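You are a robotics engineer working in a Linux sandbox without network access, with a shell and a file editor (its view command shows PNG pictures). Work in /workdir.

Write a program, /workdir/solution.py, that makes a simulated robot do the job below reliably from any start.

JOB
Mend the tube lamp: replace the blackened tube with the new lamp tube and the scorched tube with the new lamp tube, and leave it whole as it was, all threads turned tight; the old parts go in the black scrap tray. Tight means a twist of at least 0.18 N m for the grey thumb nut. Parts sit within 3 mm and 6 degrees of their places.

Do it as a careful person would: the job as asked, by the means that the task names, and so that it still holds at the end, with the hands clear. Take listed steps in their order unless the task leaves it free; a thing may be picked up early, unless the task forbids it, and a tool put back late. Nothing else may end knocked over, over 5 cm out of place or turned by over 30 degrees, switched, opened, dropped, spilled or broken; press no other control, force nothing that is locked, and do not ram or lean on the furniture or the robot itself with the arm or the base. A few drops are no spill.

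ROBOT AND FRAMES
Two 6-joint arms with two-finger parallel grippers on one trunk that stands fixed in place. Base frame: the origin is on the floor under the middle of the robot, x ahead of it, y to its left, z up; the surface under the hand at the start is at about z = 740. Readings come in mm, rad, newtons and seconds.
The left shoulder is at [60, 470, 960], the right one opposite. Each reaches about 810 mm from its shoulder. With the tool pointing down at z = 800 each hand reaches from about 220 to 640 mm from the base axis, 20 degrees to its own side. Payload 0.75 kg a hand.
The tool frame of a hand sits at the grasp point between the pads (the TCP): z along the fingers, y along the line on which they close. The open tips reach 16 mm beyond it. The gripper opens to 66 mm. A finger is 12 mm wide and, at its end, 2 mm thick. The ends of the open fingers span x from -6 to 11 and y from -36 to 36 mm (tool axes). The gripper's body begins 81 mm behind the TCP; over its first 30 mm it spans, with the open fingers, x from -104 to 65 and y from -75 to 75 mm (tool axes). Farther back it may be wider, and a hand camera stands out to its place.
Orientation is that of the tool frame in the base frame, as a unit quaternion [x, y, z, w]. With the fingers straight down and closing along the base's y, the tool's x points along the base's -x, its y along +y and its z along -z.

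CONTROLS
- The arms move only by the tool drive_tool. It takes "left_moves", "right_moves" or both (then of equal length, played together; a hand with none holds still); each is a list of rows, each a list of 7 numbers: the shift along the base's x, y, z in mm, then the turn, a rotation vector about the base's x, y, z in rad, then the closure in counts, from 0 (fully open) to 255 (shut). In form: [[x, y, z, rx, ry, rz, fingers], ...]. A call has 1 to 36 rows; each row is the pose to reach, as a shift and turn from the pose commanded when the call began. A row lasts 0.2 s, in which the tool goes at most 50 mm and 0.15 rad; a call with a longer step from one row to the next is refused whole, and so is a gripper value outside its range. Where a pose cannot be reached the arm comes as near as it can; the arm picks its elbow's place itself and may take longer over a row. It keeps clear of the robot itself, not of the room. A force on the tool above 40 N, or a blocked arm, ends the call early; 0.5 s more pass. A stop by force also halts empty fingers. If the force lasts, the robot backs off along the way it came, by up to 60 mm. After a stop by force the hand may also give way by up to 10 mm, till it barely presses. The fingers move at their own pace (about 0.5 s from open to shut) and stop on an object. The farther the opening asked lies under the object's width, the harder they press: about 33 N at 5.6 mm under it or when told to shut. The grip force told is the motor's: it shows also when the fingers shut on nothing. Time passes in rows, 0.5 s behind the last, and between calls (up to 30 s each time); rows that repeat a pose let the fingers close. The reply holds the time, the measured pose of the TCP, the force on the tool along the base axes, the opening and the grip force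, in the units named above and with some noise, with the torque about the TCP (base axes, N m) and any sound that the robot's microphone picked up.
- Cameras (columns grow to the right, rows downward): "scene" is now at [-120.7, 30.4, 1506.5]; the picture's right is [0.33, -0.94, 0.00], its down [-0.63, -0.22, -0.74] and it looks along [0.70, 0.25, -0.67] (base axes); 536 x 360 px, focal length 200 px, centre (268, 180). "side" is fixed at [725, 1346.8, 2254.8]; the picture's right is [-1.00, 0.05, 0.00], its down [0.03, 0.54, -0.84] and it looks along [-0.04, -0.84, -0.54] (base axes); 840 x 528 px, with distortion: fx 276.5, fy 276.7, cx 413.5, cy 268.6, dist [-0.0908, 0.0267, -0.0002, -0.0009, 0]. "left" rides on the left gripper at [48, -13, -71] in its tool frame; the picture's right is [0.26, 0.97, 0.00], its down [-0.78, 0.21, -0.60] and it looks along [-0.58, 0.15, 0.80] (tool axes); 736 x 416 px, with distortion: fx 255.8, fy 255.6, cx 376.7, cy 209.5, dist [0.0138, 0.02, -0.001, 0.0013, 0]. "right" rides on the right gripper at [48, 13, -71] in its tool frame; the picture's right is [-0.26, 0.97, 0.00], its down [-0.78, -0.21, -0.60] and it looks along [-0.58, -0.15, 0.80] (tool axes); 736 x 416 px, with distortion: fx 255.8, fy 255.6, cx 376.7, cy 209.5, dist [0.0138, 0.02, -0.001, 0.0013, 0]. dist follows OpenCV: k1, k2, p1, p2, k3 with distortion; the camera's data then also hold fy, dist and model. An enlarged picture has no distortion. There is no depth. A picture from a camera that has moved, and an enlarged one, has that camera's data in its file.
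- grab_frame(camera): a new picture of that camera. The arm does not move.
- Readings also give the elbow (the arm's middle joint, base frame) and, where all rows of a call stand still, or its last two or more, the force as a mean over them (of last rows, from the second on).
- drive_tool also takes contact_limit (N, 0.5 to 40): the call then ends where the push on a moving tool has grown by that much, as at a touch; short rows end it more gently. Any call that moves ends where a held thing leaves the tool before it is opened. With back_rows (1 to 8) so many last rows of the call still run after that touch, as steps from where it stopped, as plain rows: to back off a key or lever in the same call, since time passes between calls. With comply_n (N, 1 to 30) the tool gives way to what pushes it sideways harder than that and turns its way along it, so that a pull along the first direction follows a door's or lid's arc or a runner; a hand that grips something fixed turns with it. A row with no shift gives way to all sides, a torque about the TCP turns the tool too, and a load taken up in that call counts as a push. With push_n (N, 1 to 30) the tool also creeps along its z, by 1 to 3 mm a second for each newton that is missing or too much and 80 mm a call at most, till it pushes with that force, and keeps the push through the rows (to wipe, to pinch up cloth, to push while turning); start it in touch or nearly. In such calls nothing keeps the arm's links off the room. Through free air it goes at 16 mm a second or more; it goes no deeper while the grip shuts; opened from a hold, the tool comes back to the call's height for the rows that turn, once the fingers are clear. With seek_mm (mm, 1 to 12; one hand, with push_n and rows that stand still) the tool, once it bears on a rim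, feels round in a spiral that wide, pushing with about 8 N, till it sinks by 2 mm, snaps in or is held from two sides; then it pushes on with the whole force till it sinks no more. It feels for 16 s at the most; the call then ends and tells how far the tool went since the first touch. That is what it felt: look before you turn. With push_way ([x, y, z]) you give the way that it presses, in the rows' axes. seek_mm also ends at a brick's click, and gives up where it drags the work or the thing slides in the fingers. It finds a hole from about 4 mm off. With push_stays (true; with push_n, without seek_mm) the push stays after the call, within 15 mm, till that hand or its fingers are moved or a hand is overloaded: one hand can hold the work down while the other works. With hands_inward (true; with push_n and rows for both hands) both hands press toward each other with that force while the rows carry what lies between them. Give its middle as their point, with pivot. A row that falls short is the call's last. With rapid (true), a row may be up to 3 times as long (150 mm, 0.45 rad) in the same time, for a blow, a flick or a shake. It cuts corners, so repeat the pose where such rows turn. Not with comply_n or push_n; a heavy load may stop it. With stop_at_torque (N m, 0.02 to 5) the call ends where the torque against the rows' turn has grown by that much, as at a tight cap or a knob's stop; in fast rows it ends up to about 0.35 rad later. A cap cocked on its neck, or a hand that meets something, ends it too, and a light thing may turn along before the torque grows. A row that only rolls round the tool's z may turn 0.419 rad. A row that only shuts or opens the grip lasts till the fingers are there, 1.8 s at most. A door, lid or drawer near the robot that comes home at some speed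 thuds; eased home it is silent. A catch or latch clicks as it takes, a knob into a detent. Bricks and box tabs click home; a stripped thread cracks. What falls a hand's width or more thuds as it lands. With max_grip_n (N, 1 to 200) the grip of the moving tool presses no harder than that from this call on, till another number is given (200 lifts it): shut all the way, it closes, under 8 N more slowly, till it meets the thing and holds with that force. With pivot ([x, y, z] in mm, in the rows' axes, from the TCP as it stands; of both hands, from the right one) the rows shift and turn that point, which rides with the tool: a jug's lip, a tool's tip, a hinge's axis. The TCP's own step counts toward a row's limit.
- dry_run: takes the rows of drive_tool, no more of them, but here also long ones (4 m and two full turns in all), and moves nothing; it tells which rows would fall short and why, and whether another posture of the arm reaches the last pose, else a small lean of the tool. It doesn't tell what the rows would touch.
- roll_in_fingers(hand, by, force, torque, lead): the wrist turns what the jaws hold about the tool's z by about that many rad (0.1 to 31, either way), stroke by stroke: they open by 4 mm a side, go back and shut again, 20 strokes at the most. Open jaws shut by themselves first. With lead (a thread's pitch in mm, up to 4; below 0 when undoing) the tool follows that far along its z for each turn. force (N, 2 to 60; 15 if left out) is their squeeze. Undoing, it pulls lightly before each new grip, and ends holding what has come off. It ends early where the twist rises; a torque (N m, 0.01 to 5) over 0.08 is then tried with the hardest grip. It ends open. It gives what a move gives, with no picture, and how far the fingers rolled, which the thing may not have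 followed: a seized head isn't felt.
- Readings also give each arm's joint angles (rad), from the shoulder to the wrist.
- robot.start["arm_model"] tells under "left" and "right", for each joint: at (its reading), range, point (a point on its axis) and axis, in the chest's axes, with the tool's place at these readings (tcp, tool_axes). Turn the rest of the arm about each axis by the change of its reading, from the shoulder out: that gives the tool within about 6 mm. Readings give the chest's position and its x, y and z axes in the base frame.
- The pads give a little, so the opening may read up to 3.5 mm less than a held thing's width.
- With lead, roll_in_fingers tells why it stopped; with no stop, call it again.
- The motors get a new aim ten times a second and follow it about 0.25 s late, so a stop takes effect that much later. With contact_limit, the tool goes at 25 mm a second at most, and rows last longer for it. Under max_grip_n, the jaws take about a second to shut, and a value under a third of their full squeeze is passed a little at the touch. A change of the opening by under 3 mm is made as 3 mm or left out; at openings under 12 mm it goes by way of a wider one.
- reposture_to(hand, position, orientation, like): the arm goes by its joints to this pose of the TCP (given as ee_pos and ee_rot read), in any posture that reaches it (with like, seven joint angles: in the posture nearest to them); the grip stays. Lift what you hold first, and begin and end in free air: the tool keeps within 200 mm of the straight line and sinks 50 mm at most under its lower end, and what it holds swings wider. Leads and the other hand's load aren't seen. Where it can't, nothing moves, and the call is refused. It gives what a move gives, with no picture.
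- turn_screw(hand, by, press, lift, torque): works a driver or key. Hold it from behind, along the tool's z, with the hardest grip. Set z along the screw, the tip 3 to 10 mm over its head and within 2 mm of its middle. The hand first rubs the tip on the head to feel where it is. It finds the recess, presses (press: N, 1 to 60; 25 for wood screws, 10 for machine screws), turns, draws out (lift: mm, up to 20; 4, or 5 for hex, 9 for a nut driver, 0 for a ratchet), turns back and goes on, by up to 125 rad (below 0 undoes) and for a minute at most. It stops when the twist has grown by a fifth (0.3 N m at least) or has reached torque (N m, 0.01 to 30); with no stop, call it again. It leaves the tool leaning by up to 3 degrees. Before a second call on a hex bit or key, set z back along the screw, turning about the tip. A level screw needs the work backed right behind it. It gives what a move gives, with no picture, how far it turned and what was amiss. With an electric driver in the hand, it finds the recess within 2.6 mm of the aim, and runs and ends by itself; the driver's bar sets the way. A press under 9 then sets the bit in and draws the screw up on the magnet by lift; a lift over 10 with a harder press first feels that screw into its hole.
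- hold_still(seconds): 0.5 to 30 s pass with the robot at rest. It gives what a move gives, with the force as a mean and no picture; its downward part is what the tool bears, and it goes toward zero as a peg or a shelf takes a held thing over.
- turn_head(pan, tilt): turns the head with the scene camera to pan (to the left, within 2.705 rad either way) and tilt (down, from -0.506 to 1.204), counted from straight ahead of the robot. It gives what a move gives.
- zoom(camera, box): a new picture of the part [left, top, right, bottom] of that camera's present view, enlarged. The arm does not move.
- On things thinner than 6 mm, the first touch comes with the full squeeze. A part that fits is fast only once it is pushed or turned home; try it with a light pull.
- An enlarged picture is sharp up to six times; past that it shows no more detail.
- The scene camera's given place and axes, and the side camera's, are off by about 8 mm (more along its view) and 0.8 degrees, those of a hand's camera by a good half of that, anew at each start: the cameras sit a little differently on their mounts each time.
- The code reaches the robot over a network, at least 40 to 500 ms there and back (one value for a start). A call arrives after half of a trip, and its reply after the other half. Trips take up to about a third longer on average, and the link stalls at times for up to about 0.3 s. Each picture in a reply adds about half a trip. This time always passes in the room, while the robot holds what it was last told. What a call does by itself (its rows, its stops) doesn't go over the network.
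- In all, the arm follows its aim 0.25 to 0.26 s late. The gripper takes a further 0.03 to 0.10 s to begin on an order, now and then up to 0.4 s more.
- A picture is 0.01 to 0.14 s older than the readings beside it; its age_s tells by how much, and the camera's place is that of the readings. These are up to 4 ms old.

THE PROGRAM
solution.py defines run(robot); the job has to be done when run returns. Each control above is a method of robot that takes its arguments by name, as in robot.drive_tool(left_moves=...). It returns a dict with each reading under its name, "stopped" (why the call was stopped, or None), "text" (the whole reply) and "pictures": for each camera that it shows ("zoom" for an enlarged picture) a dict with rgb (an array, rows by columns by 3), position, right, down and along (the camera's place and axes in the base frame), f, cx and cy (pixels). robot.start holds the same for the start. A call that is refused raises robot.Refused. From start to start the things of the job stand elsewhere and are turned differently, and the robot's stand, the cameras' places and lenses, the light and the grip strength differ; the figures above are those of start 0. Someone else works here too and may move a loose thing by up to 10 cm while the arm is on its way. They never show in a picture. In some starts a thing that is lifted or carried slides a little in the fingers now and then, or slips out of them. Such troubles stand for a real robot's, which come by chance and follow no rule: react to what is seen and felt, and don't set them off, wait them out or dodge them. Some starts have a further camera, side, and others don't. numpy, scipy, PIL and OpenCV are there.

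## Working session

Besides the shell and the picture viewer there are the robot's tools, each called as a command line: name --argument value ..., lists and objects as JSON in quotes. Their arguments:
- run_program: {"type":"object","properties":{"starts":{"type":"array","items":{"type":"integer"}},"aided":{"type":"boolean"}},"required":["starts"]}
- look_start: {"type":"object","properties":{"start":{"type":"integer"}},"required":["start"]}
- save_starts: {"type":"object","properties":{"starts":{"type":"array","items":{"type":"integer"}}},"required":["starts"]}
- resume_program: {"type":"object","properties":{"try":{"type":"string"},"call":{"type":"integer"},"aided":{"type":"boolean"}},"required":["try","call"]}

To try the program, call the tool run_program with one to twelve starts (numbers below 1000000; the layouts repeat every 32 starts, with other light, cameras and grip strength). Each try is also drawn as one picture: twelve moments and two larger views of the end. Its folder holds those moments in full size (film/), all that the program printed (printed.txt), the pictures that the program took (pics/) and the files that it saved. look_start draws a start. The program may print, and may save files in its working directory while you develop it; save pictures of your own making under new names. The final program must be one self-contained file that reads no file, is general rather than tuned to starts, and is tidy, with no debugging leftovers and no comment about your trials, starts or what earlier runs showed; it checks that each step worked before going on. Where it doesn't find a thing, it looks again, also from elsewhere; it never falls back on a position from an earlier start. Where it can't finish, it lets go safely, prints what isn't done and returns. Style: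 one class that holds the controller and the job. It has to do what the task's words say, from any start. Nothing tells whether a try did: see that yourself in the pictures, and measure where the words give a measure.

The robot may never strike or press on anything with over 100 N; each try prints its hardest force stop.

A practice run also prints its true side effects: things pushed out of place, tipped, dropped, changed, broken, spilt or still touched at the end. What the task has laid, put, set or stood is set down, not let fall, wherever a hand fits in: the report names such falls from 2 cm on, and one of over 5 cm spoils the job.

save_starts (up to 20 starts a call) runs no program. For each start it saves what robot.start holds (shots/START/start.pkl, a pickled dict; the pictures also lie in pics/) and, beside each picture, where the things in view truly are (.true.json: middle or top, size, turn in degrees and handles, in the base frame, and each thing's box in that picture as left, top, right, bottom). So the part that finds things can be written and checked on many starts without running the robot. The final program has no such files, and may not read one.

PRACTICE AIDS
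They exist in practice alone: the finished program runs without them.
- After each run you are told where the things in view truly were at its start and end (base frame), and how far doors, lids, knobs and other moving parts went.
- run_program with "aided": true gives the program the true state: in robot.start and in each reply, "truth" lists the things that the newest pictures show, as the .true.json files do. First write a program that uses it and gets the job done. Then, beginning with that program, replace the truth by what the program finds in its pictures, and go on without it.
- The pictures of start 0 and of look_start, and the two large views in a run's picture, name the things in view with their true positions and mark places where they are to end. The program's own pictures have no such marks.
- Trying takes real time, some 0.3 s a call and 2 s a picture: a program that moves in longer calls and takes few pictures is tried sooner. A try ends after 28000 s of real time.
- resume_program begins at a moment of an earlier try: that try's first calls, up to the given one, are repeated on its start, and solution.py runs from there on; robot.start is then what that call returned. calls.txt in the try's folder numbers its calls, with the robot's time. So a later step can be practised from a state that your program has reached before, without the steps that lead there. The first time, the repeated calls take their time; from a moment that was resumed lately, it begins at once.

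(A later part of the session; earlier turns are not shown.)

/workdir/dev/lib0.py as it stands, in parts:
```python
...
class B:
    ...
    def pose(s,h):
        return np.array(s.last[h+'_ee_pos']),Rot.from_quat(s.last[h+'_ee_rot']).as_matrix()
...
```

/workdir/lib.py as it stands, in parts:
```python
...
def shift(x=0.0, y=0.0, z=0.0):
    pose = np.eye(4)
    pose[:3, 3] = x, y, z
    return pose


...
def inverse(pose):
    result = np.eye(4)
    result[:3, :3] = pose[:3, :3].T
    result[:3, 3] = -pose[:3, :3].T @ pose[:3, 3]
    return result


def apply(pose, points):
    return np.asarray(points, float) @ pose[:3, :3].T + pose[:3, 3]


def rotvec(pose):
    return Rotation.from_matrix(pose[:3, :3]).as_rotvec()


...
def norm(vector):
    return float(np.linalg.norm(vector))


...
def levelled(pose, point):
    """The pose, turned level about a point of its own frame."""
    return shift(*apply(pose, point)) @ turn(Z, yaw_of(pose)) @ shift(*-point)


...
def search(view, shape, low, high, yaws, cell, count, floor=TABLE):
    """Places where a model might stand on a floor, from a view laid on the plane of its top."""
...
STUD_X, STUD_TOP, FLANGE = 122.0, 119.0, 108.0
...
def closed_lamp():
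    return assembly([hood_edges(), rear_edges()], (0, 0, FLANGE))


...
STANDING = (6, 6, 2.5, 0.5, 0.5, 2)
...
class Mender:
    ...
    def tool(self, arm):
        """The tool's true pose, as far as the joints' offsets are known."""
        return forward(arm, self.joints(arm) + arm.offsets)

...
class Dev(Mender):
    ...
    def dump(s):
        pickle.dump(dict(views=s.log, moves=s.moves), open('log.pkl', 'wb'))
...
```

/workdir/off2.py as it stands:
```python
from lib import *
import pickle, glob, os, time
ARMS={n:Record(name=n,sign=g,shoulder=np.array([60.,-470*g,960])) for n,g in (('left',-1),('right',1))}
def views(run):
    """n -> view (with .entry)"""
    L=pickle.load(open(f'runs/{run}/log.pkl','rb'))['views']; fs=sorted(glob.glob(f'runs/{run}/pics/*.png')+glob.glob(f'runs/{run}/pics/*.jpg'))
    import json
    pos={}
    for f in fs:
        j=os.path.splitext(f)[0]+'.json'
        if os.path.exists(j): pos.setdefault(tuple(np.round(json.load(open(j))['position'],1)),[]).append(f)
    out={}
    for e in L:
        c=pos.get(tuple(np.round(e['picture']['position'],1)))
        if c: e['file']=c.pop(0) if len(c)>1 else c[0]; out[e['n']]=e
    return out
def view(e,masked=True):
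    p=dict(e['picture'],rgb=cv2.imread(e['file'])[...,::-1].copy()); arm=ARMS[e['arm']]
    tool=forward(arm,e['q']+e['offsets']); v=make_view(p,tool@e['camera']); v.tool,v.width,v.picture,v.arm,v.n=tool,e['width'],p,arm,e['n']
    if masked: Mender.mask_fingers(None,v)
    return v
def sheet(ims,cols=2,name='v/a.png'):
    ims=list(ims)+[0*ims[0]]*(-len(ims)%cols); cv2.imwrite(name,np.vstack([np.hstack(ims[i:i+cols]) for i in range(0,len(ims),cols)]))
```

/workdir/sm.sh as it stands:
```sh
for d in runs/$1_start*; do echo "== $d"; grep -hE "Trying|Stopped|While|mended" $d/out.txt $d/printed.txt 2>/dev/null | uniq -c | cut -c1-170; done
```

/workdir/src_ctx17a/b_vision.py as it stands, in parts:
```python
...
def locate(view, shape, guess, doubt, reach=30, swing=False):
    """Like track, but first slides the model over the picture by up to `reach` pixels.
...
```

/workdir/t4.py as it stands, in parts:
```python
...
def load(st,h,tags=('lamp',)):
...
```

run_program --starts '[395,413,288,292,284,305,322,410,276,297,363,341]' --aided true

```text
start 395: the program ran to its end; ended at 1744 s after 802 calls; force stops 0; side effects: none; picture: runs/066_start395/film.png
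truly, at the start (base frame, mm): tube lamp middle [465.0, 119.0, 799.0], turned -142.0 degrees; lamp hood middle [444.0, 145.0, 851.0], turned -142.0 degrees; lamp tube middle [525.0, 524.0, 762.0], turned -104.0 degrees; lamp tube middle [510.0, 468.0, 762.0], turned -104.0 degrees; grey thumb nut middle [541.0, 220.0, 855.0], turned -142.0 degrees; grey thumb nut middle [348.0, 70.0, 855.0], turned -142.0 degrees; black scrap tray top [532.0, -279.0, 744.0], turned -103.0 degrees; black scrap tray middle [532.0, -279.0, 755.0], turned -103.0 degrees
truly, at the end (base frame, mm): tube lamp middle [447.0, 128.0, 799.0], turned -148.0 degrees; lamp hood middle [429.0, 156.0, 851.0], turned -148.0 degrees; lamp tube middle [505.0, 177.0, 806.0], turned -148.0 degrees; lamp tube middle [420.0, 124.0, 806.0], turned -148.0 degrees; grey thumb nut middle [533.0, 221.0, 855.0], turned 15.0 degrees; grey thumb nut middle [326.0, 91.0, 855.0], turned 1.0 degrees; blackened tube middle [540.0, -255.0, 753.0], turned 77.0 degrees; scorched tube middle [528.0, -302.0, 753.0], turned 77.0 degrees; black scrap tray top [532.0, -279.0, 744.0], turned -103.0 degrees; blue tube tray middle [521.0, 495.0, 752.0], turned -104.0 degrees
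truly, parts that move: pink mailer left inner wall turns from 90 (shut) to 0 (open) degrees: 0 at the start, 0 to 0 on the way, 0 at the end

start 413: the program ran to its end; ended at 1708 s after 927 calls; force stops 0; side effects: none; picture: runs/066_start413/film.png
truly, at the start (base frame, mm): tube lamp middle [474.0, 156.0, 799.0], turned -56.0 degrees; lamp hood middle [447.0, 137.0, 851.0], turned -56.0 degrees; lamp tube middle [511.0, 474.0, 762.0], turned -102.0 degrees; lamp tube middle [500.0, 417.0, 762.0], turned -102.0 degrees; grey thumb nut middle [379.0, 239.0, 855.0], turned -56.0 degrees; grey thumb nut middle [514.0, 36.0, 855.0], turned -56.0 degrees; black scrap tray top [539.0, -336.0, 744.0], turned -123.0 degrees; black scrap tray middle [539.0, -336.0, 755.0], turned -123.0 degrees
truly, at the end (base frame, mm): tube lamp middle [473.0, 152.0, 799.0], turned -61.0 degrees; lamp hood middle [446.0, 135.0, 851.0], turned -61.0 degrees; grey thumb nut middle [385.0, 242.0, 855.0], turned 79.0 degrees; grey thumb nut middle [504.0, 29.0, 855.0], turned 111.0 degrees; blackened tube middle [551.0, -317.0, 753.0], turned 57.0 degrees; scorched tube middle [527.0, -355.0, 753.0], turned 57.0 degrees; black scrap tray top [539.0, -336.0, 744.0], turned -123.0 degrees; blue tube tray middle [509.0, 445.0, 752.0], turned -102.0 degrees

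start 288: the program ran to its end; ended at 1689 s after 790 calls; force stops 0; side effects: none; picture: runs/066_start288/film.png
truly, at the start (base frame, mm): tube lamp middle [444.0, 79.0, 799.0], turned -109.0 degrees; lamp hood middle [413.0, 90.0, 851.0], turned -109.0 degrees; lamp tube middle [414.0, 632.0, 762.0], turned -89.0 degrees; lamp tube middle [415.0, 574.0, 762.0], turned -89.0 degrees; grey thumb nut middle [452.0, 205.0, 855.0], turned -109.0 degrees; grey thumb nut middle [374.0, -26.0, 855.0], turned -109.0 degrees; black scrap tray top [549.0, -220.0, 744.0], turned -63.0 degrees; black scrap tray middle [549.0, -220.0, 755.0], turned -63.0 degrees
truly, at the end (base frame, mm): tube lamp middle [453.0, 73.0, 799.0], turned -110.0 degrees; lamp hood middle [423.0, 84.0, 851.0], turned -110.0 degrees; grey thumb nut middle [464.0, 199.0, 855.0], turned 33.0 degrees; grey thumb nut middle [380.0, -30.0, 855.0], turned 27.0 degrees; blackened tube middle [545.0, -198.0, 753.0], turned 118.0 degrees; scorched tube middle [565.0, -241.0, 753.0], turned 117.0 degrees; black scrap tray top [550.0, -220.0, 744.0], turned -63.0 degrees; blue tube tray middle [418.0, 603.0, 752.0], turned -89.0 degrees

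start 292: the program ran to its end; ended at 1791 s after 906 calls; force stops 0; side effects: none; picture: runs/066_start292/film.png
truly, at the start (base frame, mm): tube lamp middle [420.0, 34.0, 799.0], turned -89.0 degrees; lamp hood middle [387.0, 34.0, 851.0], turned -89.0 degrees; lamp tube middle [443.0, 624.0, 762.0], turned -122.0 degrees; lamp tube middle [412.0, 575.0, 762.0], turned -122.0 degrees; grey thumb nut middle [384.0, 156.0, 855.0], turned -89.0 degrees; grey thumb nut middle [389.0, -88.0, 855.0], turned -89.0 degrees; black scrap tray top [484.0, -189.0, 744.0], turned -91.0 degrees; black scrap tray middle [484.0, -189.0, 755.0], turned -91.0 degrees
truly, at the end (base frame, mm): tube lamp middle [422.0, 37.0, 799.0], turned -86.0 degrees; lamp hood middle [390.0, 35.0, 851.0], turned -86.0 degrees; lamp tube middle [405.0, 111.0, 806.0], turned -86.0 degrees; grey thumb nut middle [380.0, 156.0, 855.0], turned 58.0 degrees; grey thumb nut middle [398.0, -87.0, 855.0], turned 75.0 degrees; blackened tube middle [488.0, -163.0, 753.0], turned 89.0 degrees; scorched tube middle [487.0, -212.0, 753.0], turned 89.0 degrees; black scrap tray top [484.0, -189.0, 744.0], turned -91.0 degrees; blue tube tray middle [430.0, 598.0, 752.0], turned -122.0 degrees

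start 284: the program ran to its end; ended at 1806 s after 870 calls; force stops 0; side effects: none; picture: runs/066_start284/film.png
truly, at the start (base frame, mm): tube lamp middle [458.0, 104.0, 799.0], turned -36.0 degrees; lamp hood middle [438.0, 77.0, 851.0], turned -36.0 degrees; lamp tube middle [458.0, 473.0, 762.0], turned -93.0 degrees; lamp tube middle [454.0, 415.0, 762.0], turned -93.0 degrees; grey thumb nut middle [339.0, 149.0, 855.0], turned -36.0 degrees; grey thumb nut middle [537.0, 6.0, 855.0], turned -36.0 degrees; black scrap tray top [500.0, -356.0, 744.0], turned -89.0 degrees; black scrap tray middle [500.0, -356.0, 755.0], turned -89.0 degrees
truly, at the end (base frame, mm): tube lamp middle [460.0, 100.0, 799.0], turned -41.0 degrees; lamp hood middle [438.0, 76.0, 851.0], turned -41.0 degrees; lamp tube middle [396.0, 141.0, 806.0], turned -41.0 degrees; lamp tube middle [471.0, 75.0, 806.0], turned -41.0 degrees; grey thumb nut middle [346.0, 155.0, 855.0], turned 105.0 degrees; grey thumb nut middle [531.0, -5.0, 855.0], turned 115.0 degrees; blackened tube middle [500.0, -333.0, 753.0], turned 92.0 degrees; scorched tube middle [503.0, -381.0, 753.0], turned 92.0 degrees; black scrap tray top [500.0, -356.0, 744.0], turned -89.0 degrees; blue tube tray middle [460.0, 444.0, 752.0], turned -93.0 degrees; black scrap tray middle [500.0, -356.0, 755.0], turned -89.0 degrees
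truly, parts that move: pink mailer left inner wall turns from 90 (shut) to 0 (open) degrees: 0 at the start, 0 to 0 on the way, 0 at the end

start 305: the program ran to its end; ended at 1745 s after 947 calls; force stops 0; side effects: none; picture: runs/066_start305/film.png
truly, at the start (base frame, mm): tube lamp middle [492.0, 152.0, 799.0], turned -77.0 degrees; lamp hood middle [460.0, 145.0, 851.0], turned -77.0 degrees; lamp tube middle [469.0, 522.0, 762.0], turned -91.0 degrees; lamp tube middle [468.0, 464.0, 762.0], turned -91.0 degrees; grey thumb nut middle [433.0, 264.0, 855.0], turned -77.0 degrees; grey thumb nut middle [488.0, 26.0, 855.0], turned -77.0 degrees; black scrap tray top [392.0, -311.0, 744.0], turned -93.0 degrees; black scrap tray middle [392.0, -311.0, 755.0], turned -93.0 degrees; blue tube tray middle [472.0, 493.0, 752.0], turned -91.0 degrees
truly, at the end (base frame, mm): tube lamp middle [490.0, 143.0, 799.0], turned -84.0 degrees; lamp hood middle [457.0, 141.0, 851.0], turned -84.0 degrees; lamp tube middle [471.0, 217.0, 806.0], turned -84.0 degrees; lamp tube middle [481.0, 117.0, 806.0], turned -84.0 degrees; grey thumb nut middle [445.0, 261.0, 855.0], turned 48.0 degrees; grey thumb nut middle [470.0, 19.0, 855.0], turned 41.0 degrees; blackened tube middle [394.0, -290.0, 753.0], turned -93.0 degrees; scorched tube middle [392.0, -337.0, 753.0], turned -93.0 degrees; black scrap tray top [392.0, -311.0, 744.0], turned -93.0 degrees; blue tube tray middle [472.0, 493.0, 752.0], turned -91.0 degrees; black scrap tray middle [392.0, -311.0, 755.0], turned -93.0 degrees
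truly, parts that move: pink mailer left inner wall turns from 90 (shut) to 0 (open) degrees: 0 at the start, 0 to 0 on the way, 0 at the end

start 322: the program ran to its end; ended at 1542 s after 780 calls; force stops 0; side effects: none; picture: runs/066_start322/film.png
truly, at the start (base frame, mm): tube lamp middle [378.0, 172.0, 799.0], turned -93.0 degrees; lamp hood middle [345.0, 174.0, 851.0], turned -93.0 degrees; lamp tube middle [398.0, 477.0, 762.0], turned -90.0 degrees; lamp tube middle [398.0, 419.0, 762.0], turned -90.0 degrees; grey thumb nut middle [351.0, 296.0, 855.0], turned -93.0 degrees; grey thumb nut middle [338.0, 52.0, 855.0], turned -93.0 degrees; black scrap tray top [423.0, -295.0, 744.0], turned -120.0 degrees; black scrap tray middle [423.0, -295.0, 755.0], turned -120.0 degrees; blue tube tray middle [401.0, 448.0, 752.0], turned -90.0 degrees; tube lamp leaflet middle [680.0, 130.0, 873.0], turned -86.0 degrees
truly, at the end (base frame, mm): tube lamp middle [370.0, 177.0, 799.0], turned -94.0 degrees; lamp hood middle [337.0, 179.0, 851.0], turned -95.0 degrees; lamp tube middle [365.0, 252.0, 806.0], turned -94.0 degrees; grey thumb nut middle [347.0, 301.0, 855.0], turned 67.0 degrees; grey thumb nut middle [328.0, 58.0, 855.0], turned 34.0 degrees; blackened tube middle [435.0, -274.0, 753.0], turned -119.0 degrees; scorched tube middle [412.0, -317.0, 753.0], turned -119.0 degrees; black scrap tray top [423.0, -295.0, 744.0], turned -120.0 degrees; blue tube tray middle [401.0, 448.0, 752.0], turned -90.0 degrees; black scrap tray middle [423.0, -295.0, 755.0], turned -120.0 degrees

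start 410: the program ran to its end; ended at 1546 s after 827 calls; force stops 0; side effects: none; picture: runs/066_start410/film.png
truly, at the start (base frame, mm): tube lamp middle [468.0, 71.0, 799.0], turned -68.0 degrees; lamp hood middle [438.0, 59.0, 851.0], turned -68.0 degrees; lamp tube middle [501.0, 535.0, 762.0], turned -114.0 degrees; lamp tube middle [477.0, 482.0, 762.0], turned -114.0 degrees; grey thumb nut middle [392.0, 172.0, 855.0], turned -68.0 degrees; grey thumb nut middle [483.0, -55.0, 855.0], turned -68.0 degrees; black scrap tray top [414.0, -325.0, 744.0], turned -102.0 degrees; black scrap tray middle [414.0, -325.0, 755.0], turned -102.0 degrees; tube lamp leaflet middle [774.0, 186.0, 873.0], turned -88.0 degrees; blue tube tray middle [492.0, 507.0, 752.0], turned -114.0 degrees
truly, at the end (base frame, mm): tube lamp middle [465.0, 62.0, 799.0], turned -76.0 degrees; lamp hood middle [433.0, 53.0, 851.0], turned -76.0 degrees; lamp tube middle [436.0, 132.0, 806.0], turned -76.0 degrees; lamp tube middle [460.0, 35.0, 806.0], turned -76.0 degrees; grey thumb nut middle [404.0, 172.0, 855.0], turned 78.0 degrees; grey thumb nut middle [463.0, -64.0, 855.0], turned 73.0 degrees; blackened tube middle [420.0, -304.0, 753.0], turned -101.0 degrees; scorched tube middle [410.0, -351.0, 753.0], turned -101.0 degrees; black scrap tray top [414.0, -325.0, 744.0], turned -102.0 degrees; blue tube tray middle [492.0, 507.0, 752.0], turned -114.0 degrees; black scrap tray middle [414.0, -325.0, 755.0], turned -102.0 degrees
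truly, parts that move: pink mailer left inner wall turns from 90 (shut) to 0 (open) degrees: 0 at the start, 0 to 0 on the way, 0 at the end

start 276: the program ran to its end; ended at 1749 s after 894 calls; force stops 0; side effects: none; picture: runs/066_start276/film.png
truly, at the start (base frame, mm): tube lamp middle [439.0, 368.0, 799.0], turned -83.0 degrees; lamp hood middle [407.0, 364.0, 851.0], turned -83.0 degrees; lamp tube middle [438.0, 634.0, 762.0], turned -87.0 degrees; lamp tube middle [441.0, 576.0, 762.0], turned -87.0 degrees; grey thumb nut middle [393.0, 485.0, 855.0], turned -83.0 degrees; grey thumb nut middle [421.0, 243.0, 855.0], turned -83.0 degrees; black scrap tray top [448.0, -126.0, 744.0], turned -119.0 degrees
truly, at the end (base frame, mm): tube lamp middle [436.0, 365.0, 799.0], turned -86.0 degrees; lamp hood middle [403.0, 363.0, 851.0], turned -86.0 degrees; lamp tube middle [419.0, 439.0, 806.0], turned -86.0 degrees; lamp tube middle [426.0, 339.0, 806.0], turned -86.0 degrees; grey thumb nut middle [394.0, 484.0, 855.0], turned 82.0 degrees; grey thumb nut middle [412.0, 241.0, 855.0], turned 65.0 degrees; blackened tube middle [464.0, -103.0, 753.0], turned 61.0 degrees; scorched tube middle [440.0, -145.0, 753.0], turned 61.0 degrees; black scrap tray top [448.0, -126.0, 744.0], turned -119.0 degrees; blue tube tray middle [443.0, 605.0, 752.0], turned -87.0 degrees
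truly, parts that move: pink mailer left inner wall turns from 90 (shut) to 0 (open) degrees: 0 at the start, 0 to 0 on the way, 0 at the end

start 297: the program ran to its end; ended at 1662 s after 899 calls; force stops 0; side effects: none; picture: runs/066_start297/film.png
truly, at the start (base frame, mm): tube lamp middle [520.0, 271.0, 799.0], turned -104.0 degrees; lamp hood middle [488.0, 279.0, 851.0], turned -104.0 degrees; lamp tube middle [476.0, 584.0, 762.0], turned -104.0 degrees; lamp tube middle [462.0, 528.0, 762.0], turned -104.0 degrees; grey thumb nut middle [518.0, 397.0, 855.0], turned -104.0 degrees; grey thumb nut middle [458.0, 161.0, 855.0], turned -104.0 degrees; black scrap tray top [575.0, -228.0, 744.0], turned -64.0 degrees; blue tube tray middle [472.0, 555.0, 752.0], turned -104.0 degrees
truly, at the end (base frame, mm): tube lamp middle [517.0, 273.0, 799.0], turned -107.0 degrees; lamp hood middle [486.0, 282.0, 851.0], turned -107.0 degrees; grey thumb nut middle [450.0, 166.0, 855.0], turned 77.0 degrees; blackened tube middle [569.0, -203.0, 753.0], turned 116.0 degrees; scorched tube middle [592.0, -245.0, 753.0], turned 116.0 degrees; black scrap tray top [575.0, -228.0, 744.0], turned -64.0 degrees; blue tube tray middle [472.0, 555.0, 752.0], turned -104.0 degrees

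start 363: the program ran to its end; ended at 1569 s after 808 calls; force stops 0; side effects: none; picture: runs/066_start363/film.png
truly, at the start (base frame, mm): tube lamp middle [465.0, 119.0, 799.0], turned -142.0 degrees; lamp hood middle [444.0, 145.0, 851.0], turned -142.0 degrees; lamp tube middle [525.0, 524.0, 762.0], turned -104.0 degrees; lamp tube middle [510.0, 468.0, 762.0], turned -104.0 degrees; lamp tube middle [399.0, 82.0, 806.0], turned -142.0 degrees; grey thumb nut middle [541.0, 220.0, 855.0], turned -142.0 degrees; grey thumb nut middle [348.0, 70.0, 855.0], turned -142.0 degrees; black scrap tray top [532.0, -279.0, 744.0], turned -103.0 degrees; black scrap tray middle [532.0, -279.0, 755.0], turned -103.0 degrees
truly, at the end (base frame, mm): tube lamp middle [459.0, 114.0, 799.0], turned -144.0 degrees; lamp hood middle [438.0, 141.0, 851.0], turned -144.0 degrees; lamp tube middle [513.0, 168.0, 806.0], turned -144.0 degrees; lamp tube middle [432.0, 109.0, 806.0], turned -144.0 degrees; grey thumb nut middle [538.0, 213.0, 855.0], turned 10.0 degrees; grey thumb nut middle [340.0, 70.0, 855.0], turned 4.0 degrees; blackened tube middle [540.0, -256.0, 753.0], turned 77.0 degrees; scorched tube middle [528.0, -303.0, 753.0], turned 78.0 degrees; black scrap tray top [532.0, -279.0, 744.0], turned -103.0 degrees; blue tube tray middle [521.0, 495.0, 752.0], turned -104.0 degrees

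start 341: the program ran to its end; ended at 1920 s after 862 calls; force stops 0; side effects: none; picture: runs/066_start341/film.png
truly, at the start (base frame, mm): tube lamp middle [407.0, 119.0, 799.0], turned -97.0 degrees; lamp hood middle [374.0, 123.0, 851.0], turned -97.0 degrees; lamp tube middle [457.0, 476.0, 762.0], turned -100.0 degrees; lamp tube middle [448.0, 419.0, 762.0], turned -100.0 degrees; grey thumb nut middle [389.0, 244.0, 855.0], turned -97.0 degrees; grey thumb nut middle [359.0, 2.0, 855.0], turned -97.0 degrees; black scrap tray top [402.0, -344.0, 744.0], turned -50.0 degrees; black scrap tray middle [402.0, -344.0, 755.0], turned -50.0 degrees; blue tube tray middle [456.0, 447.0, 752.0], turned -100.0 degrees; tube lamp leaflet middle [745.0, 155.0, 873.0], turned -103.0 degrees
truly, at the end (base frame, mm): tube lamp middle [402.0, 113.0, 799.0], turned -103.0 degrees; lamp hood middle [371.0, 121.0, 851.0], turned -103.0 degrees; lamp tube middle [408.0, 189.0, 806.0], turned -103.0 degrees; lamp tube middle [386.0, 91.0, 806.0], turned -103.0 degrees; grey thumb nut middle [397.0, 239.0, 855.0], turned 2.0 degrees; grey thumb nut middle [343.0, 1.0, 855.0], turned 113.0 degrees; blackened tube middle [393.0, -325.0, 753.0], turned -51.0 degrees; scorched tube middle [423.0, -362.0, 753.0], turned -51.0 degrees; black scrap tray top [402.0, -344.0, 744.0], turned -50.0 degrees; blue tube tray middle [456.0, 447.0, 752.0], turned -100.0 degrees; black scrap tray middle [402.0, -344.0, 755.0], turned -50.0 degrees
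truly, parts that move: pink mailer left inner wall turns from 90 (shut) to 0 (open) degrees: 0 at the start, 0 to 0 on the way, 0 at the end
```

```bash
cd /workdir; bash sm.sh 066 | tr '\n' ' ' | sed 's/== runs.066_start/\n/g; s/  */ /g'; echo; for d in runs/066_start*; do echo -n "${d#runs/066_start}: "; grep -h 'INJECT\|stud excess' $d/out.txt | tr '\n' ';'; echo; done; for d in runs/066_start*; do echo -n "${d#runs/066_start}: "; grep -h 'held hood\|held reflector' $d/out.txt | sed 's/.*\] \[//; s/\]//' | awk '{a=$2<0?-$2:$2; if(a>m)m=a} END{printf "max tilt change %.1f\n",m}'; done
```

```text
276 1 The lamp is mended. 
284 1 Trying again: the lamp has gone from its place 1 The lamp is mended. 
288 1 The lamp is mended. 
292 1 Trying again: the new tube has gone from its place 1 Trying again: the left arm was stopped 1 The lamp is mended. 
297 1 Trying again: the nut has gone from its place 1 The lamp is mended. 
305 1 Trying again: the hood slipped out of the fingers 1 Trying again: the hood needs a better grip 1 The lamp is mended. 
322 1 The lamp is mended. 
341 1 Trying again: the nut has gone from its place 1 The lamp is mended. 
363 1 The lamp is mended. 
395 1 Trying again: the lamp has gone from its place 1 The lamp is mended. 
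410 1 The lamp is mended. 
413 1 Trying again: the reflector slipped out of the fingers 1 The lamp is mended. 
276: INJECT 95 False;stud excess -254.4;stud excess -83.2;
284: INJECT 54 False;stud excess -214.9;stud excess -45.0;
288: INJECT 67 False;stud excess -102.2;stud excess -45.8;
292: INJECT 37 True;stud excess -91.1;stud excess -94.6;stud excess 9.1;stud excess -4.1;
297: INJECT 41 True;stud excess -126.4;stud excess 18.4;stud excess -19.8;stud excess -19.8;
305: INJECT 46 False;stud excess -87.2;stud excess -27.6;
322: INJECT 104 False;stud excess -238.8;stud excess -86.8;
341: INJECT 97 False;stud excess -164.8;stud excess -80.4;stud excess -80.4;
363: INJECT 73 False;stud excess -57.0;stud excess -111.4;
395: INJECT 64 False;stud excess -47.5;stud excess -113.6;stud excess -120.5;
410: INJECT 50 False;stud excess -101.7;stud excess -33.6;
413: INJECT 68 False;stud excess -121.9;stud excess -54.2;
276: max tilt change 0.1
284: max tilt change 1.7
288: max tilt change 3.3
292: max tilt change 0.6
297: max tilt change 0.4
305: max tilt change 0.2
322: max tilt change 0.9
341: max tilt change 0.6
363: max tilt change 0.1
395: max tilt change 0.2
410: max tilt change 0.1
413: max tilt change 0.2
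```

```bash
cd /workdir; for s in 284 395 292 297; do echo == $s; grep -h -B5 -A3 'Trying again' runs/066_start$s/out.txt | grep -v '^      [gl]' | cut -c1-190; done; grep -A14 'stud excess 9.1' runs/066_start292/out.txt | cut -c1-170; tail -12 runs/066_start297/out.txt | cut -c1-150
```

```text
== 284
plan None [ 350. -130.] 30.0 14.94003808128846
reflector place [ 580. -140.] 15.0
CHECKPOINT arrange_bench 88 171.5
  [91] l fix lamp share 0.88 sup 138 sc 93 cov 0.38 sp 0.2 moved [-0.9  0.4  0.1] [ 0.  -0.2 -0.1]
  [93] l fix lamp share 0.95 sup 125 sc 82 cov 0.34 sp 0.8 moved [-1.1 -7.4  5.2] [0.8 0.2 0.3]
Trying again: the lamp has gone from its place
  [104] l fix lamp share 0.94 sup 177 sc 119 cov 0.49 sp 0.1 moved [ 1.2  7.3 -5.4] [-0.8 -0.2 -0.2]
  [106] l fix lamp share 0.95 sup 139 sc 95 cov 0.38 sp 0.2 moved [0.2 0.2 0.2] [ 0.  -0.1  0. ]
  [108] l fix lamp share 0.91 sup 123 sc 83 cov 0.34 sp 0.9 moved [ 0.1  0.8 -0.4] [0. 0. 0.]
== 395
[710] l started t=1539 p=[-1.7 -1.6 -3.4] F=[ 2.1 -4.3  2.1] Tz=-0.01 w=24.4 f=21.8
[712] l pulled: gap 1.5 rise 3.6 share 0.85 29 3.5 t=1541 p=[-4.2  3.5 25.3] F=[ -1.5   3.1 -12.1] Tz=-0.08 w=24.4 f=22.1
  [720] l fix lamp share 0.73 sup 119 sc 67 cov 0.33 sp 0.3 moved [ 0.2 -2.9  0.7] [-0.5 -0.  -0.1]
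  [722] l fix lamp share 0.81 sup 111 sc 69 cov 0.31 sp 0.3 moved [-1.1  0.3 -0.8] [ 0.2  0.1 -0. ]
  [724] l fix lamp share 0.90 sup 101 sc 56 cov 0.28 sp 0.9 moved [ 1.9 -7.6  5.8] [-0.8 -0.1  0.2]
Trying again: the lamp has gone from its place
stud excess -120.5
  [735] l fix lamp share 0.76 sup 140 sc 81 cov 0.39 sp 0.2 moved [-2.   8.3 -6.4] [ 1.2  0.2 -0.6]
  [737] l fix lamp share 0.83 sup 112 sc 66 cov 0.31 sp 0.3 moved [ 0.8 -1.3  1.4] [-0.6 -0.3  0.3]
== 292
[436] r down 4 t=891 p=[-1.9  1.6  1.3] F=[2.2 2.8 6. ] Tz=-0.07 w=26.2 f=13.1
  [442] r find scrap tray share 1.00 sup 91 sc 78 cov 0.99 sp 0.3 moved [-0.7  1.8 -2.4] [-0.3  0.  -0.1]
   in the tray [ 23.3 -76.3  15.   23.6  76.7  17. ]
  [446] l fix new tube share 0.86 sup 74 sc 45 cov 0.54 sp 1.2 moved [-3.4  4.6 -4.7] [-7.1  0.   1.4]
  [448] l fix new tube share 0.83 sup 59 sc 37 cov 0.40 sp 0.5 moved [ 0.9 -8.3  5. ] [ 6.9  0.  -1.1]
Trying again: the new tube has gone from its place
  [459] l fix new tube share 0.83 sup 69 sc 44 cov 0.49 sp 1.0 moved [-0.2 -0.2 -0.8] [ 0.1  0.  -0.5]
  [461] l fix new tube share 0.86 sup 62 sc 40 cov 0.43 sp 0.7 moved [0.2 0.2 0.6] [-0.2 -0.   0.2]
  [463] l fix new tube share 0.83 sup 64 sc 41 cov 0.45 sp 0.6 moved [-0.1  0.6 -0.6] [-0.2 -0.2  0.3]
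--
  [684] l refine lamp share 0.87 sup 48 sc 29 cov 0.13 sp 0.6 moved [ 0.7 -0.9  0.1] [-0.   0.   0.3]
[688] l done up 0.86 twist 0.09 t=1380 p=[-2.1 -1.1 19.7] F=[ 5.3 -4.1 -1.2] Tz=0.05 w=24.9 f=9.9
  [691] l refine lamp share 0.84 sup 47 sc 30 cov 0.13 sp 0.6 moved [-0.1  0.1 -0.2] [-0.  -0.   0.1]
    <695> stopped in row 3 (left hand): the held thing left the tool; the commanded pose is now the measured one
    <696> stopped in row 3 (left hand): the held thing left the tool; the commanded pose is now the measured one
Trying again: the left arm was stopped
stud excess -94.6
  [712] l fix lamp share 0.94 sup 112 sc 72 cov 0.32 sp 0.3 moved [-8.4  8.7  0.2] [-0.4 -0.1 -4.3]
  [714] l fix lamp share 0.93 sup 104 sc 69 cov 0.29 sp 0.2 moved [ 0.   0.  -0.5] [ 0.   0.  -0.1]
== 297
  [715] l refine lamp share 0.93 sup 145 sc 98 cov 0.38 sp 0.2 moved [-0.4  0.2  0. ] [-0.3  0.2 -0.9]
stud excess -19.8
  [719] l fix nut share 0.88 sup 37 sc 25 cov 0.87 sp 0.4 moved [-0.4 -0.7 -1.4] [-0.   0.1 -0. ]
  [721] l fix nut share 0.85 sup 36 sc 24 cov 0.84 sp 0.4 moved [ 0.3  0.1 -0. ] [-0.1  0.   0. ]
  [723] l fix nut share 0.78 sup 25 sc 12 cov 0.28 sp 0.3 moved [-55.3  -0.8   0.7] [ 0.2 -0.  -0. ]
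Trying again: the nut has gone from its place
stud excess -19.8
  [734] l fix nut share 0.90 sup 39 sc 25 cov 0.90 sp 0.4 moved [-2.1  2.9 -0.9] [ 0.   0.1 -0. ]
  [736] l fix nut share 0.93 sup 39 sc 26 cov 0.93 sp 0.4 moved [-0.2  0.   0.3] [ 0.   0.1 -0. ]
stud excess 9.1
  [752] l fix lamp share 0.91 sup 153 sc 98 cov 0.40 sp 0.2 moved [-1.  0.  0.] [ 0.1 -0.2  0. ]
  [754] l fix lamp share 0.86 sup 113 sc 73 cov 0.30 sp 0.2 moved [ 0.9 -0.   0.2] [-0.   0.2  0. ]
  [756] l fix lamp share 0.90 sup 97 sc 61 cov 0.26 sp 0.2 moved [-0.3 -0.  -0.1] [-0.   0.   0.1]
[757] l closed in t=1497 p=[ 0.2  0.  -0. ] F=[-2.5  1.4  1.6] Tz=0.0 w=40.5 f=0.1
[758] l grasped hood t=1499 p=[  1.4   0.1 135. ] F=[-1.3  0.1  1.6] Tz=0.02 w=17.4 f=33.3
[759] l unloaded t=1500 p=[-0.   0.1  0. ] F=[-1.   0.1  2.5] Tz=0.05 w=17.4 f=32.8
[760] l dragged -0.5 t=1502 p=[26.7  3.2 -0. ] F=[-8.2 14.6  1.3] Tz=-0.29 w=17.6 f=32.7
[761] l dragged -1.0 t=1504 p=[25.4  3.5  0.1] F=[-1.9 15.8  7.4] Tz=-0.3 w=17.6 f=32.8
[762] l dragged -3.2 t=1507 p=[10.9  0.7  0.3] F=[-6.7 17.5  2.5] Tz=0.11 w=17.4 f=33.0
  [767] l refine lamp share 0.88 sup 151 sc 96 cov 0.40 sp 0.2 moved [-1.1 -0.2  0.2] [-0.1 -1.3  0.1]
stud excess -4.1
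  [773] r fix nut share 0.77 sup 32 sc 17 cov 0.76 sp 0.5 moved [ 0.3 -0.3 -2.7] [-0.   0.1  0. ]
  [775] r fix nut share 0.74 sup 31 sc 16 cov 0.74 sp 0.5 moved [-0.2 -0.1  0.4] [-0.   0.1  0. ]
  [777] r fix nut share 0.80 sup 42 sc 22 cov 0.78 sp 0.3 moved [-0.7  0.7  3. ] [ 0. -0.  0.]
  [885] l fix lamp share 0.90 sup 143 sc 95 cov 0.37 sp 0.2 moved [ 0.2 -1.2 -0.2] [-0.1 -0.1 -0.1]
  [887] l fix lamp share 0.86 sup 112 sc 71 cov 0.29 sp 0.2 moved [ 0.1 -0.3  0.2] [ 0.2 -0.  -0.1]
  [889] l fix lamp share 0.88 sup 105 sc 68 cov 0.28 sp 0.5 moved [ 0.5  0.2 -0.1] [ 0.1  0.1 -0.1]
[889] l closed in t=1639 p=[-0.5  0.8 -0.1] F=[ 1.4 -0.8  2.7] Tz=0.03 w=40.4 f=0.1
[890] l grasped hood t=1640 p=[  1.8   0.1 134.3] F=[ 1.5 -1.   5.1] Tz=0.04 w=17.2 f=33.3
[891] l unloaded t=1642 p=[ 0.7 -0.2 -3.5] F=[ -1.4   2.2 -15.2] Tz=-0.08 w=17.6 f=32.5
[892] l dragged 3.1 t=1648 p=[-18.8  -4.2  -1.5] F=[-6.6 -2.5 -7.5] Tz=-0.25 w=17.6 f=33.4
[893] l dragged 1.5 t=1650 p=[ 1.4  0.  -3.2] F=[-10.4   2.3 -12.1] Tz=-0.32 w=17.6 f=33.2
  [898] l refine lamp share 0.84 sup 142 sc 88 cov 0.37 sp 0.2 moved [-0.6 -0.1 -0.4] [ 0.8 -0.  -1.5]
CHECKPOINT put_lamp_home 899 1662.1
The lamp is mended.
ALL DONE
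```

```bash
cd /workdir && sed -n '/^def track/,/^def search/p' src/b_vision.py; cat > t105.py <<'E'
from off2 import *
np.set_printoptions(precision=1,suppress=True)
for run,n in (('066_start284',93),('066_start395',724),('065_start395',138),('065_start395',140)):
    e=views(run)[n]; v=view(e); lamp=e['lamp']; shape=closed_lamp()
    lv=levelled(lamp,shape.centre); lv=shift(z=740-lv[2,3])@lv
    print(run,n,'prior z',(apply(lamp,shape.centre)-apply(lv,shape.centre))[2])
    for name,g,doubt,reach in (('std',lv,STANDING,15),('prev',lamp,STANDING,15),('prev6',lamp,STANDING,6),('tight',lamp,(3,3,1,.3,.3,1),12)):
        f=locate(v,shape,g,doubt,reach); d=inverse(lamp@shift(*shape.centre))@f.pose@shift(*shape.centre)
        print('  ',name,d[:3,3],np.degrees(rotvec(d)),round(f.score),round(f.share,2),f.spread[:3])
E
./py t105.py
```

```text
def track(views, shape, guess, doubt, reaches=(14, 7, 4, 3), start=None):
    """Fit a model's pose to the edges in the views. doubt: mm and degrees along the model's axes.

    The result tells the share of the edges in view that match, and how much of the whole model they cover."""
    prior = np.diag(1 / np.r_[doubt[:3], np.radians(doubt[3:])] ** 2)
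    pose = guess if start is None else start
    offset = about(-shape.centre, inverse(guess) @ pose)
    x = np.r_[offset[:3, 3], rotvec(offset)]
    for reach in reaches:
        used = [(view, project(view, shape, pose)) for view in views]
        used = [(view, s) for view, s in used if s.clear.sum() > 3]
        if not used:
            return Record(pose=guess, score=0.0, share=0.0, support=0.0, cover=0.0, spread=np.array(doubt))
        for view, s in used:
            find_edges(view, s, reach)
        for blur in np.geomspace(reach * 0.6, max(reach * 0.22, 0.7), 5):
            matrix, pull = prior.copy(), -prior @ x
            for view, s in used:
                probes = s.points + np.vstack([np.zeros(3), 0.1 * np.eye(3)])[:, None]
                across = (pixels(view, apply(pose, probes)) * s.normal).sum(2)
                slope = (across[1:] - across[0]).T / 0.1
                s.rows = np.c_[slope, np.cross(s.points - shape.centre, slope)]
                s.miss = s.found - across[0][:, None]
                match = s.belief * np.exp(-0.5 * (s.miss / blur) ** 2)
                s.match = match / (match.sum(1)[:, None] + 0.15)
                weight = 0.3 * s.weight / blur ** 2
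                matrix += s.rows.T @ (s.rows * (weight * s.match.sum(1))[:, None])
                pull += s.rows.T @ (weight * (s.match * s.miss).sum(1))
            x = x + np.linalg.solve(matrix, pull)
            pose = guess @ about(shape.centre, shift(*x[:3]) @ rotation(x[3:]))
    match = np.concatenate([s.match.max(1) for _, s in used])
    weight = np.concatenate([s.weight * s.clear for _, s in used])
    weight[np.concatenate([s.washed_out for _, s in used]) & (match < 0.5)] *= 0.25
    support = weight @ (match > 0.5)
    return Record(pose=pose, score=weight @ (1.5 * match - 0.5) - 0.5 * x @ prior @ x, support=support,
                  share=support / weight.sum(), cover=(match > 0.5).sum() / sum(s.total for _, s in used),
                  spread=np.sqrt(np.diag(np.linalg.inv(matrix))) * [1, 1, 1, 57.3, 57.3, 57.3])


def edge_maps(image, blocked, blur):
    """For eight directions, how much of an edge with that normal lies near each pixel."""
    gx, gy = cv2.Sobel(image, cv2.CV_32F, 1, 0) / 8, cv2.Sobel(image, cv2.CV_32F, 0, 1) / 8
    total = np.sqrt((gx ** 2 + gy ** 2).sum(2))
    maps = []
    for angle in np.arange(8) * np.pi / 8:
        part = np.linalg.norm(gx * np.float32(np.cos(angle)) + gy * np.float32(np.sin(angle)), axis=2)
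        part = np.where((part > 0.93 * total) & (blocked == 0), part / (part + 6), 0).astype(np.float32)
        maps.append(cv2.GaussianBlur(cv2.dilate(part, np.ones((3, 3))), (0, 0), blur))
    return np.array(maps)


def direction_bins(normals):
    return np.round(np.arctan2(normals[:, 1], normals[:, 0]) / np.pi * 8).astype(int) % 8


def peaks_of(score, count, apart=9):
    rows, columns = np.nonzero(score == cv2.dilate(score, np.ones((apart, apart))))
    order = np.argsort(-score[rows, columns])[:count]
    return list(zip(rows[order], columns[order]))


def best_of(fits):
    return max(fits, key=lambda fit: fit.score, default=None)


def locate(view, shape, guess, doubt, reach=30, swing=False):
    """Like track, but first slides the model over the picture by up to `reach` pixels.

    With swing, the camera's own turn is in doubt as well as the thing's place."""
    maps = np.pad(edge_maps(view.image, view.blocked, 2), ((0, 0), (reach, reach), (reach, reach)))
    eye, centre = view.pose[:3, 3], apply(guess, shape.centre)
    sight, leeway = unit(centre - eye), guess[:3, :3] * doubt[:3]
    slope = (pixels(view, centre + 0.01 * leeway.T) - pixels(view, centre)).T / 0.01
    gain = leeway @ np.linalg.pinv(slope)
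    depth_step = sight * min(10, 1 / norm(np.linalg.solve(leeway, sight)))
    starts = []
    for nearer in (0, -1, 1):
        for spin in (0, -doubt[5], doubt[5]):
            base = shift(*nearer * depth_step) @ guess @ about(shape.centre, turn(Z, spin))
            s = project(view, shape, base)
            score = np.zeros((2 * reach + 1, 2 * reach + 1), np.float32)
            for (u, v), k, weight in zip(s.spots.astype(int) + reach, direction_bins(s.normal), s.weight):
                score += weight * maps[k, v - reach:v + reach + 1, u - reach:u + reach + 1]
            for v, u in peaks_of(score, 3):
                slide = gain @ [u - reach, v - reach]
                starts.append((score[v, u], shift(*slide) @ base))
                if swing:
                    pan = rotation(np.cross(sight, unit(centre + slide - eye)))
                    starts.append((score[v, u], about(eye, pan) @ base))
    starts = [guess] + [pose for _, pose in sorted(starts, key=lambda start: -start[0])[:16 if swing else 8]]
    fit = best_of(track([view], shape, guess, doubt, (8, 4, 3), start) for start in starts)
    return best_of([fit, track([view], shape, guess, doubt, start=fit.pose)])


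def top_view(view, height, low, high, cell):
    """The view laid on a level plane: the picture, and where it shows nothing."""
    xs, ys = np.meshgrid(np.arange(low[0], high[0], cell), np.arange(low[1], high[1], cell))
    points = np.dstack([xs, ys, np.full(xs.shape, height)])
    spots = pixels(view, points)
    steep = unit(view.pose[:3, 3] - points)[..., 2] > 0.5
    shown = is_clear(view, spots) & steep & (apply(inverse(view.pose), points)[..., 2] > 20)
    return cv2.remap(view.image, spots.astype(np.float32), None, cv2.INTER_LINEAR), (~shown).astype(np.uint8)


def search(view, shape, low, high, yaws, cell, count, floor=TABLE):
066_start284 93 prior z -0.06791630696386619
   std [-1.1 -7.4  5.2] [0.8 0.2 0.3] 82 0.95 [0.1 0.8 0.8]
   prev [-1.1 -7.4  5.2] [0.8 0.2 0.3] 82 0.95 [0.1 0.8 0.8]
   prev6 [-1.1 -7.4  5.2] [0.8 0.2 0.3] 82 0.95 [0.1 0.8 0.8]
   tight [ 0.3  0.8 -0.3] [-0.1 -0.1  0. ] 82 0.89 [0.1 0.2 0.3]
066_start395 724 prior z 0.21238395473903893
   std [ 1.9 -7.6  5.8] [-0.8 -0.1  0.2] 56 0.9 [0.1 0.9 0.8]
   prev [ 1.9 -7.7  6.1] [-0.9 -0.   0.3] 58 0.91 [0.1 0.9 0.8]
   prev6 [ 1.9 -7.7  6.1] [-0.9 -0.   0.3] 58 0.91 [0.1 0.9 0.8]
   tight [-0.  -0.8  0.3] [ 0.1  0.  -0.1] 54 0.81 [0.1 0.8 0.6]
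065_start395 138 prior z 0.22982400348405463
   std [ 0.8 -2.3  4.4] [-0.8  0.1  0.1] 64 0.9 [0.1 0.7 1. ]
   prev [ 0.8 -2.4  4.6] [-0.8  0.2  0.1] 64 0.89 [0.1 0.7 1. ]
   prev6 [ 0.8 -2.4  4.6] [-0.8  0.2  0.1] 64 0.89 [0.1 0.7 1. ]
   tight [-0.1  0.4  0.6] [ 0.1 -0.1 -0.2] 59 0.76 [0.1 0.5 0.7]
065_start395 140 prior z 4.588850824780479
   std [ 0.4 -3.6 -0.4] [ 0.4 -0.3  0. ] 47 0.81 [0.1 0.9 0.8]
   prev [ 0.4 -3.8  0.8] [ 0.1 -0.   0.1] 51 0.85 [0.1 0.9 0.8]
   prev6 [ 0.4 -3.8  0.8] [ 0.1 -0.   0.1] 51 0.85 [0.1 0.9 0.8]
   tight [ 0.4 -3.1  0.5] [ 0.  -0.   0.1] 50 0.83 [0.1 0.8 0.6]
```

```bash
cd /workdir && cat > t106.py <<'E'
import glob,re,numpy as np
np.set_printoptions(precision=1,suppress=True,linewidth=200)
R={}
for f in sorted(glob.glob('runs/06[256]_start*/out.txt')+glob.glob('runs/057_start*/out.txt')):
    L=[l for l in open(f) if not l.startswith('      ')]
    for i,l in enumerate(L):
        if 'closed in' in l and all('fix lamp' in x for x in L[i-3:i]):
            nxt=''.join(L[i+1:i+3])
            kind='tube' if 'tube' in nxt else 'hood' if 'hood' in nxt else 'refl' if 'reflector' in nxt else 'nut'
            v=[[float(t) for t in re.search(r'moved \[(.*?)\]',x).group(1).split()] for x in L[i-3:i]]
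            R.setdefault(kind,[]).append((f[5:17],[int(re.search(r'\[(\d+)',x).group(1)) for x in L[i-3:i]],np.array(v)))
for k,r in R.items():
    d=np.array([np.linalg.norm(x[2][1]+x[2][2]) for x in r])
    print(k,len(r),np.percentile(d,[50,75,90,95,99]),(d>3).sum())
import pickle; pickle.dump(R,open('/tmp/R.pkl','wb'))
for x in R['nut']:
    if np.linalg.norm(x[2][1]+x[2][2])>3.5: print(x[0],x[1],x[2].ravel())
E
python3 t106.py
```

```text
nut 347 [0.7 1.2 1.9 2.9 6.6] 17
hood 134 [0.6 0.9 1.3 1.8 4.4] 2
refl 48 [0.7 1.  1.5 2.  2.7] 1
tube 96 [0.5 0.7 0.9 1.  1.4] 0
057_start289 [675, 677, 679] [-1.8 -0.4 -1.   1.4  0.3 -0.1 -1.  -3.5  2.8]
062_start322 [603, 605, 607] [-1.1 -0.8 -0.3  0.3  0.8 -0.1 -0.1  2.7  0.6]
062_start322 [711, 713, 715] [ 0.1 -0.7 -0.7  0.2  4.7  0.6  0.2 -0.4 -0.2]
062_start323 [963, 965, 967] [-0.3 -3.   3.5 -1.1  2.1 -3.  -0.1  0.3 -0.4]
062_start331 [847, 849, 851] [ 0.8 -1.8  1.  -1.1  0.2 -0.2  1.2 -3.   3.2]
062_start338 [837, 839, 841] [-1.1  5.9  0.3  0.3 -5.2 -1.1 -0.1 -1.4  0.5]
062_start338 [1022, 1024, 1026] [ 0.2 -3.3 -1.2 -0.5  1.8  1.4  0.4  4.3 -3. ]
062_start343 [834, 836, 838] [ 5.8  5.5 -0.2  1.  -0.3  0.9  1.7 -6.7  5.3]
062_start348 [987, 989, 991] [-2.8 -8.4 -0.5  2.1  6.7 -0.5 -1.5 -2.4  0.7]
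065_start395 [136, 138, 140] [-0.4  0.4 -0.4  0.8 -2.3  4.4  0.4 -3.6 -0.4]
065_start398 [154, 156, 158] [ 0.1 -3.2 -0.  -0.1  0.2 -0.5  0.5  4.6 -0.8]
066_start363 [139, 141, 143] [ 0.  -0.3 -0.6  0.7 -2.3  3.8  0.1 -3.   0. ]
066_start363 [715, 717, 719] [-0.2 -3.3  2.  -2.1  0.9 -1.   1.4 -5.9  5.1]
066_start395 [138, 140, 142] [-0.8  0.1  0.   0.9 -1.6  4.8  0.1 -3.4 -1.2]
066_start395 [735, 737, 739] [-2.   8.3 -6.4  0.8 -1.3  1.4  1.1 -6.9  5. ]
```

```bash
cd /workdir && nproc && cat > t107.py <<'E'
from off2 import *
from multiprocessing import Pool
cv2.setNumThreads(1)
np.set_printoptions(precision=1,suppress=True,linewidth=200)
R=pickle.load(open('/tmp/R.pkl','rb'))['nut']
shape=closed_lamp()
def rest(p):
    lv=levelled(p,shape.centre); return shift(z=740-lv[2,3])@lv
def job(run):
    V=views(run); out=[]
    for r,ns,_ in R:
        if r!=run or any(n not in V for n in ns): continue
        vs=[view(V[n]) for n in ns]
        poses=[v.pose@V[n]['items'][-1][1] for v,n in zip(vs,ns)]
        side=np.sign(apply(inverse(poses[0]),vs[2].tool[:3,3])[0]); P=[side*STUD_X,0,FLANGE]
        before=rest(V[ns[0]]['lamp'])
        res={'hover':poses[0],'old':poses[2]}
        for name,doubt in (('A',(3,3,1,.3,.3,1)),('B',(2,2,.7,.2,.2,.7))):
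            p=poses[0]; rise=np.clip((apply(p,shape.centre)-apply(rest(p),shape.centre))[2],-5,5)
            for v in vs[1:]:
                f=locate(v,shape,shift(z=rise*.5)@rest(p),doubt,12); p=f.pose
            res[name]=p; res['s'+name]=f.share
        out.append((run,ns[0],{k:(apply(inverse(before)@p,P)-P if k[0]!='s' else p) for k,p in res.items()}))
    return out
if __name__=='__main__':
    with Pool(4) as p: O=sum(p.map(job,sorted({r[0] for r in R})),[])
    pickle.dump(O,open('/tmp/O.pkl','wb'))
    for k in ('hover','old','A','B'):
        print(k,len(O),'|z|',np.percentile([abs(o[2][k][2]) for o in O],[50,90,95,99,100]),'vs hover',np.percentile([norm(o[2][k]-o[2]['hover']) for o in O],[50,90,95,99,100]))
    print('share',np.percentile([o[2]['sA'] for o in O],[0,1,5])*100)
    for o in O:
        r=o[2]
        if max(norm(r['old']-r['A']),norm(r['A']-r['hover']))>3: print(o[0],o[1],r['hover'],r['old'],r['A'],r['B'])
E
OMP_NUM_THREADS=1 OPENBLAS_NUM_THREADS=1 ./py t107.py
```

```text
2
hover 347 |z| [0.4 1.1 1.2 1.9 2.2] vs hover [0. 0. 0. 0. 0.]
old 347 |z| [0.4 1.3 1.8 4.2 7.2] vs hover [0.7 1.9 2.7 6.4 9.7]
A 347 |z| [0.4 0.9 1.1 1.6 2.2] vs hover [0.6 1.4 1.9 3.4 5.1]
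B 347 |z| [0.3 0.8 1.  1.4 1.9] vs hover [0.6 1.3 1.9 3.1 4.7]
share [58.7 67.9 77.6]
057_start289 675 [-1.7 -1.  -0.8] [-1.3 -3.3  1.7] [-0.5 -0.9 -1. ] [-0.5 -1.1 -0.9]
062_start322 711 [ 0.1 -0.9 -0.6] [ 0.5  3.6 -0.4] [ 0.5  4.3 -0.4] [ 0.4  3.8 -0.3]
062_start322 760 [ 0.  -0.4  0.2] [-0.1  0.1  0.1] [-0.1  3.1  0.1] [-0.1  3.   0. ]
062_start331 137 [ 0.  -0.9  1.1] [ 0.3 -2.9  2.9] [-0.4 -1.1  0.4] [-0.4 -0.9  0.3]
062_start331 847 [ 0.8 -3.1  1.1] [ 0.8 -5.6  3.5] [-0.2 -2.8 -0.1] [-0.2 -2.9 -0.1]
062_start338 153 [-1.1  4.7 -1.6] [-0.5  4.8 -3.5] [-0.9  1.5 -2.2] [-1.1  1.8 -1.8]
062_start338 837 [-1.1  5.3 -2.2] [-1.  -1.  -2.5] [-1.2  1.  -2. ] [-1.2  1.5 -1.9]
062_start338 1022 [ 0.2 -2.9 -1.9] [ 0.   3.2 -2.6] [-0.3 -0.5 -1.4] [-0.3 -0.2 -1.4]
062_start343 834 [ 5.6 12.5  0.7] [8.6 6.3 7.2] [ 6.  13.8  0.4] [ 6.  13.8  0.4]
062_start348 987 [-2.8 -8.5 -0.3] [-2.1 -5.1 -0.2] [-2.1 -5.3 -0.2] [-2.1 -5.4 -0.2]
065_start395 136 [-0.4  0.1 -0. ] [ 0.8 -5.4  4.4] [-0.2 -0.8  0.2] [-0.2 -0.5  0.1]
065_start398 154 [ 0.1 -2.6 -1.1] [ 0.4  2.2 -1.8] [ 0.2 -2.  -1.3] [ 0.2 -2.2 -1.1]
066_start322 711 [-0.4 -1.1  0.2] [-0.1  1.2 -0.3] [-0.3  2.6  0.3] [-0.3  1.7  0.4]
066_start363 139 [ 0.  -0.2 -0.4] [ 0.7 -4.9  3.9] [-0.2 -0.4 -0.3] [-0.2 -0.5 -0.3]
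066_start363 715 [-0.2 -5.4  0.8] [-0.9 -9.8  4.7] [-2.3 -6.5  0.2] [-2.3 -6.4  0.2]
066_start395 138 [-0.8 -0.7 -0.3] [ 0.2 -5.   3.7] [-0.8 -1.8  0.4] [-0.8 -1.2 -0.1]
066_start395 735 [-2.1  6.9 -1.2] [-0.2  0.2  5.6] [-1.9  6.1 -0.1] [-1.9  6.2 -0.1]
```

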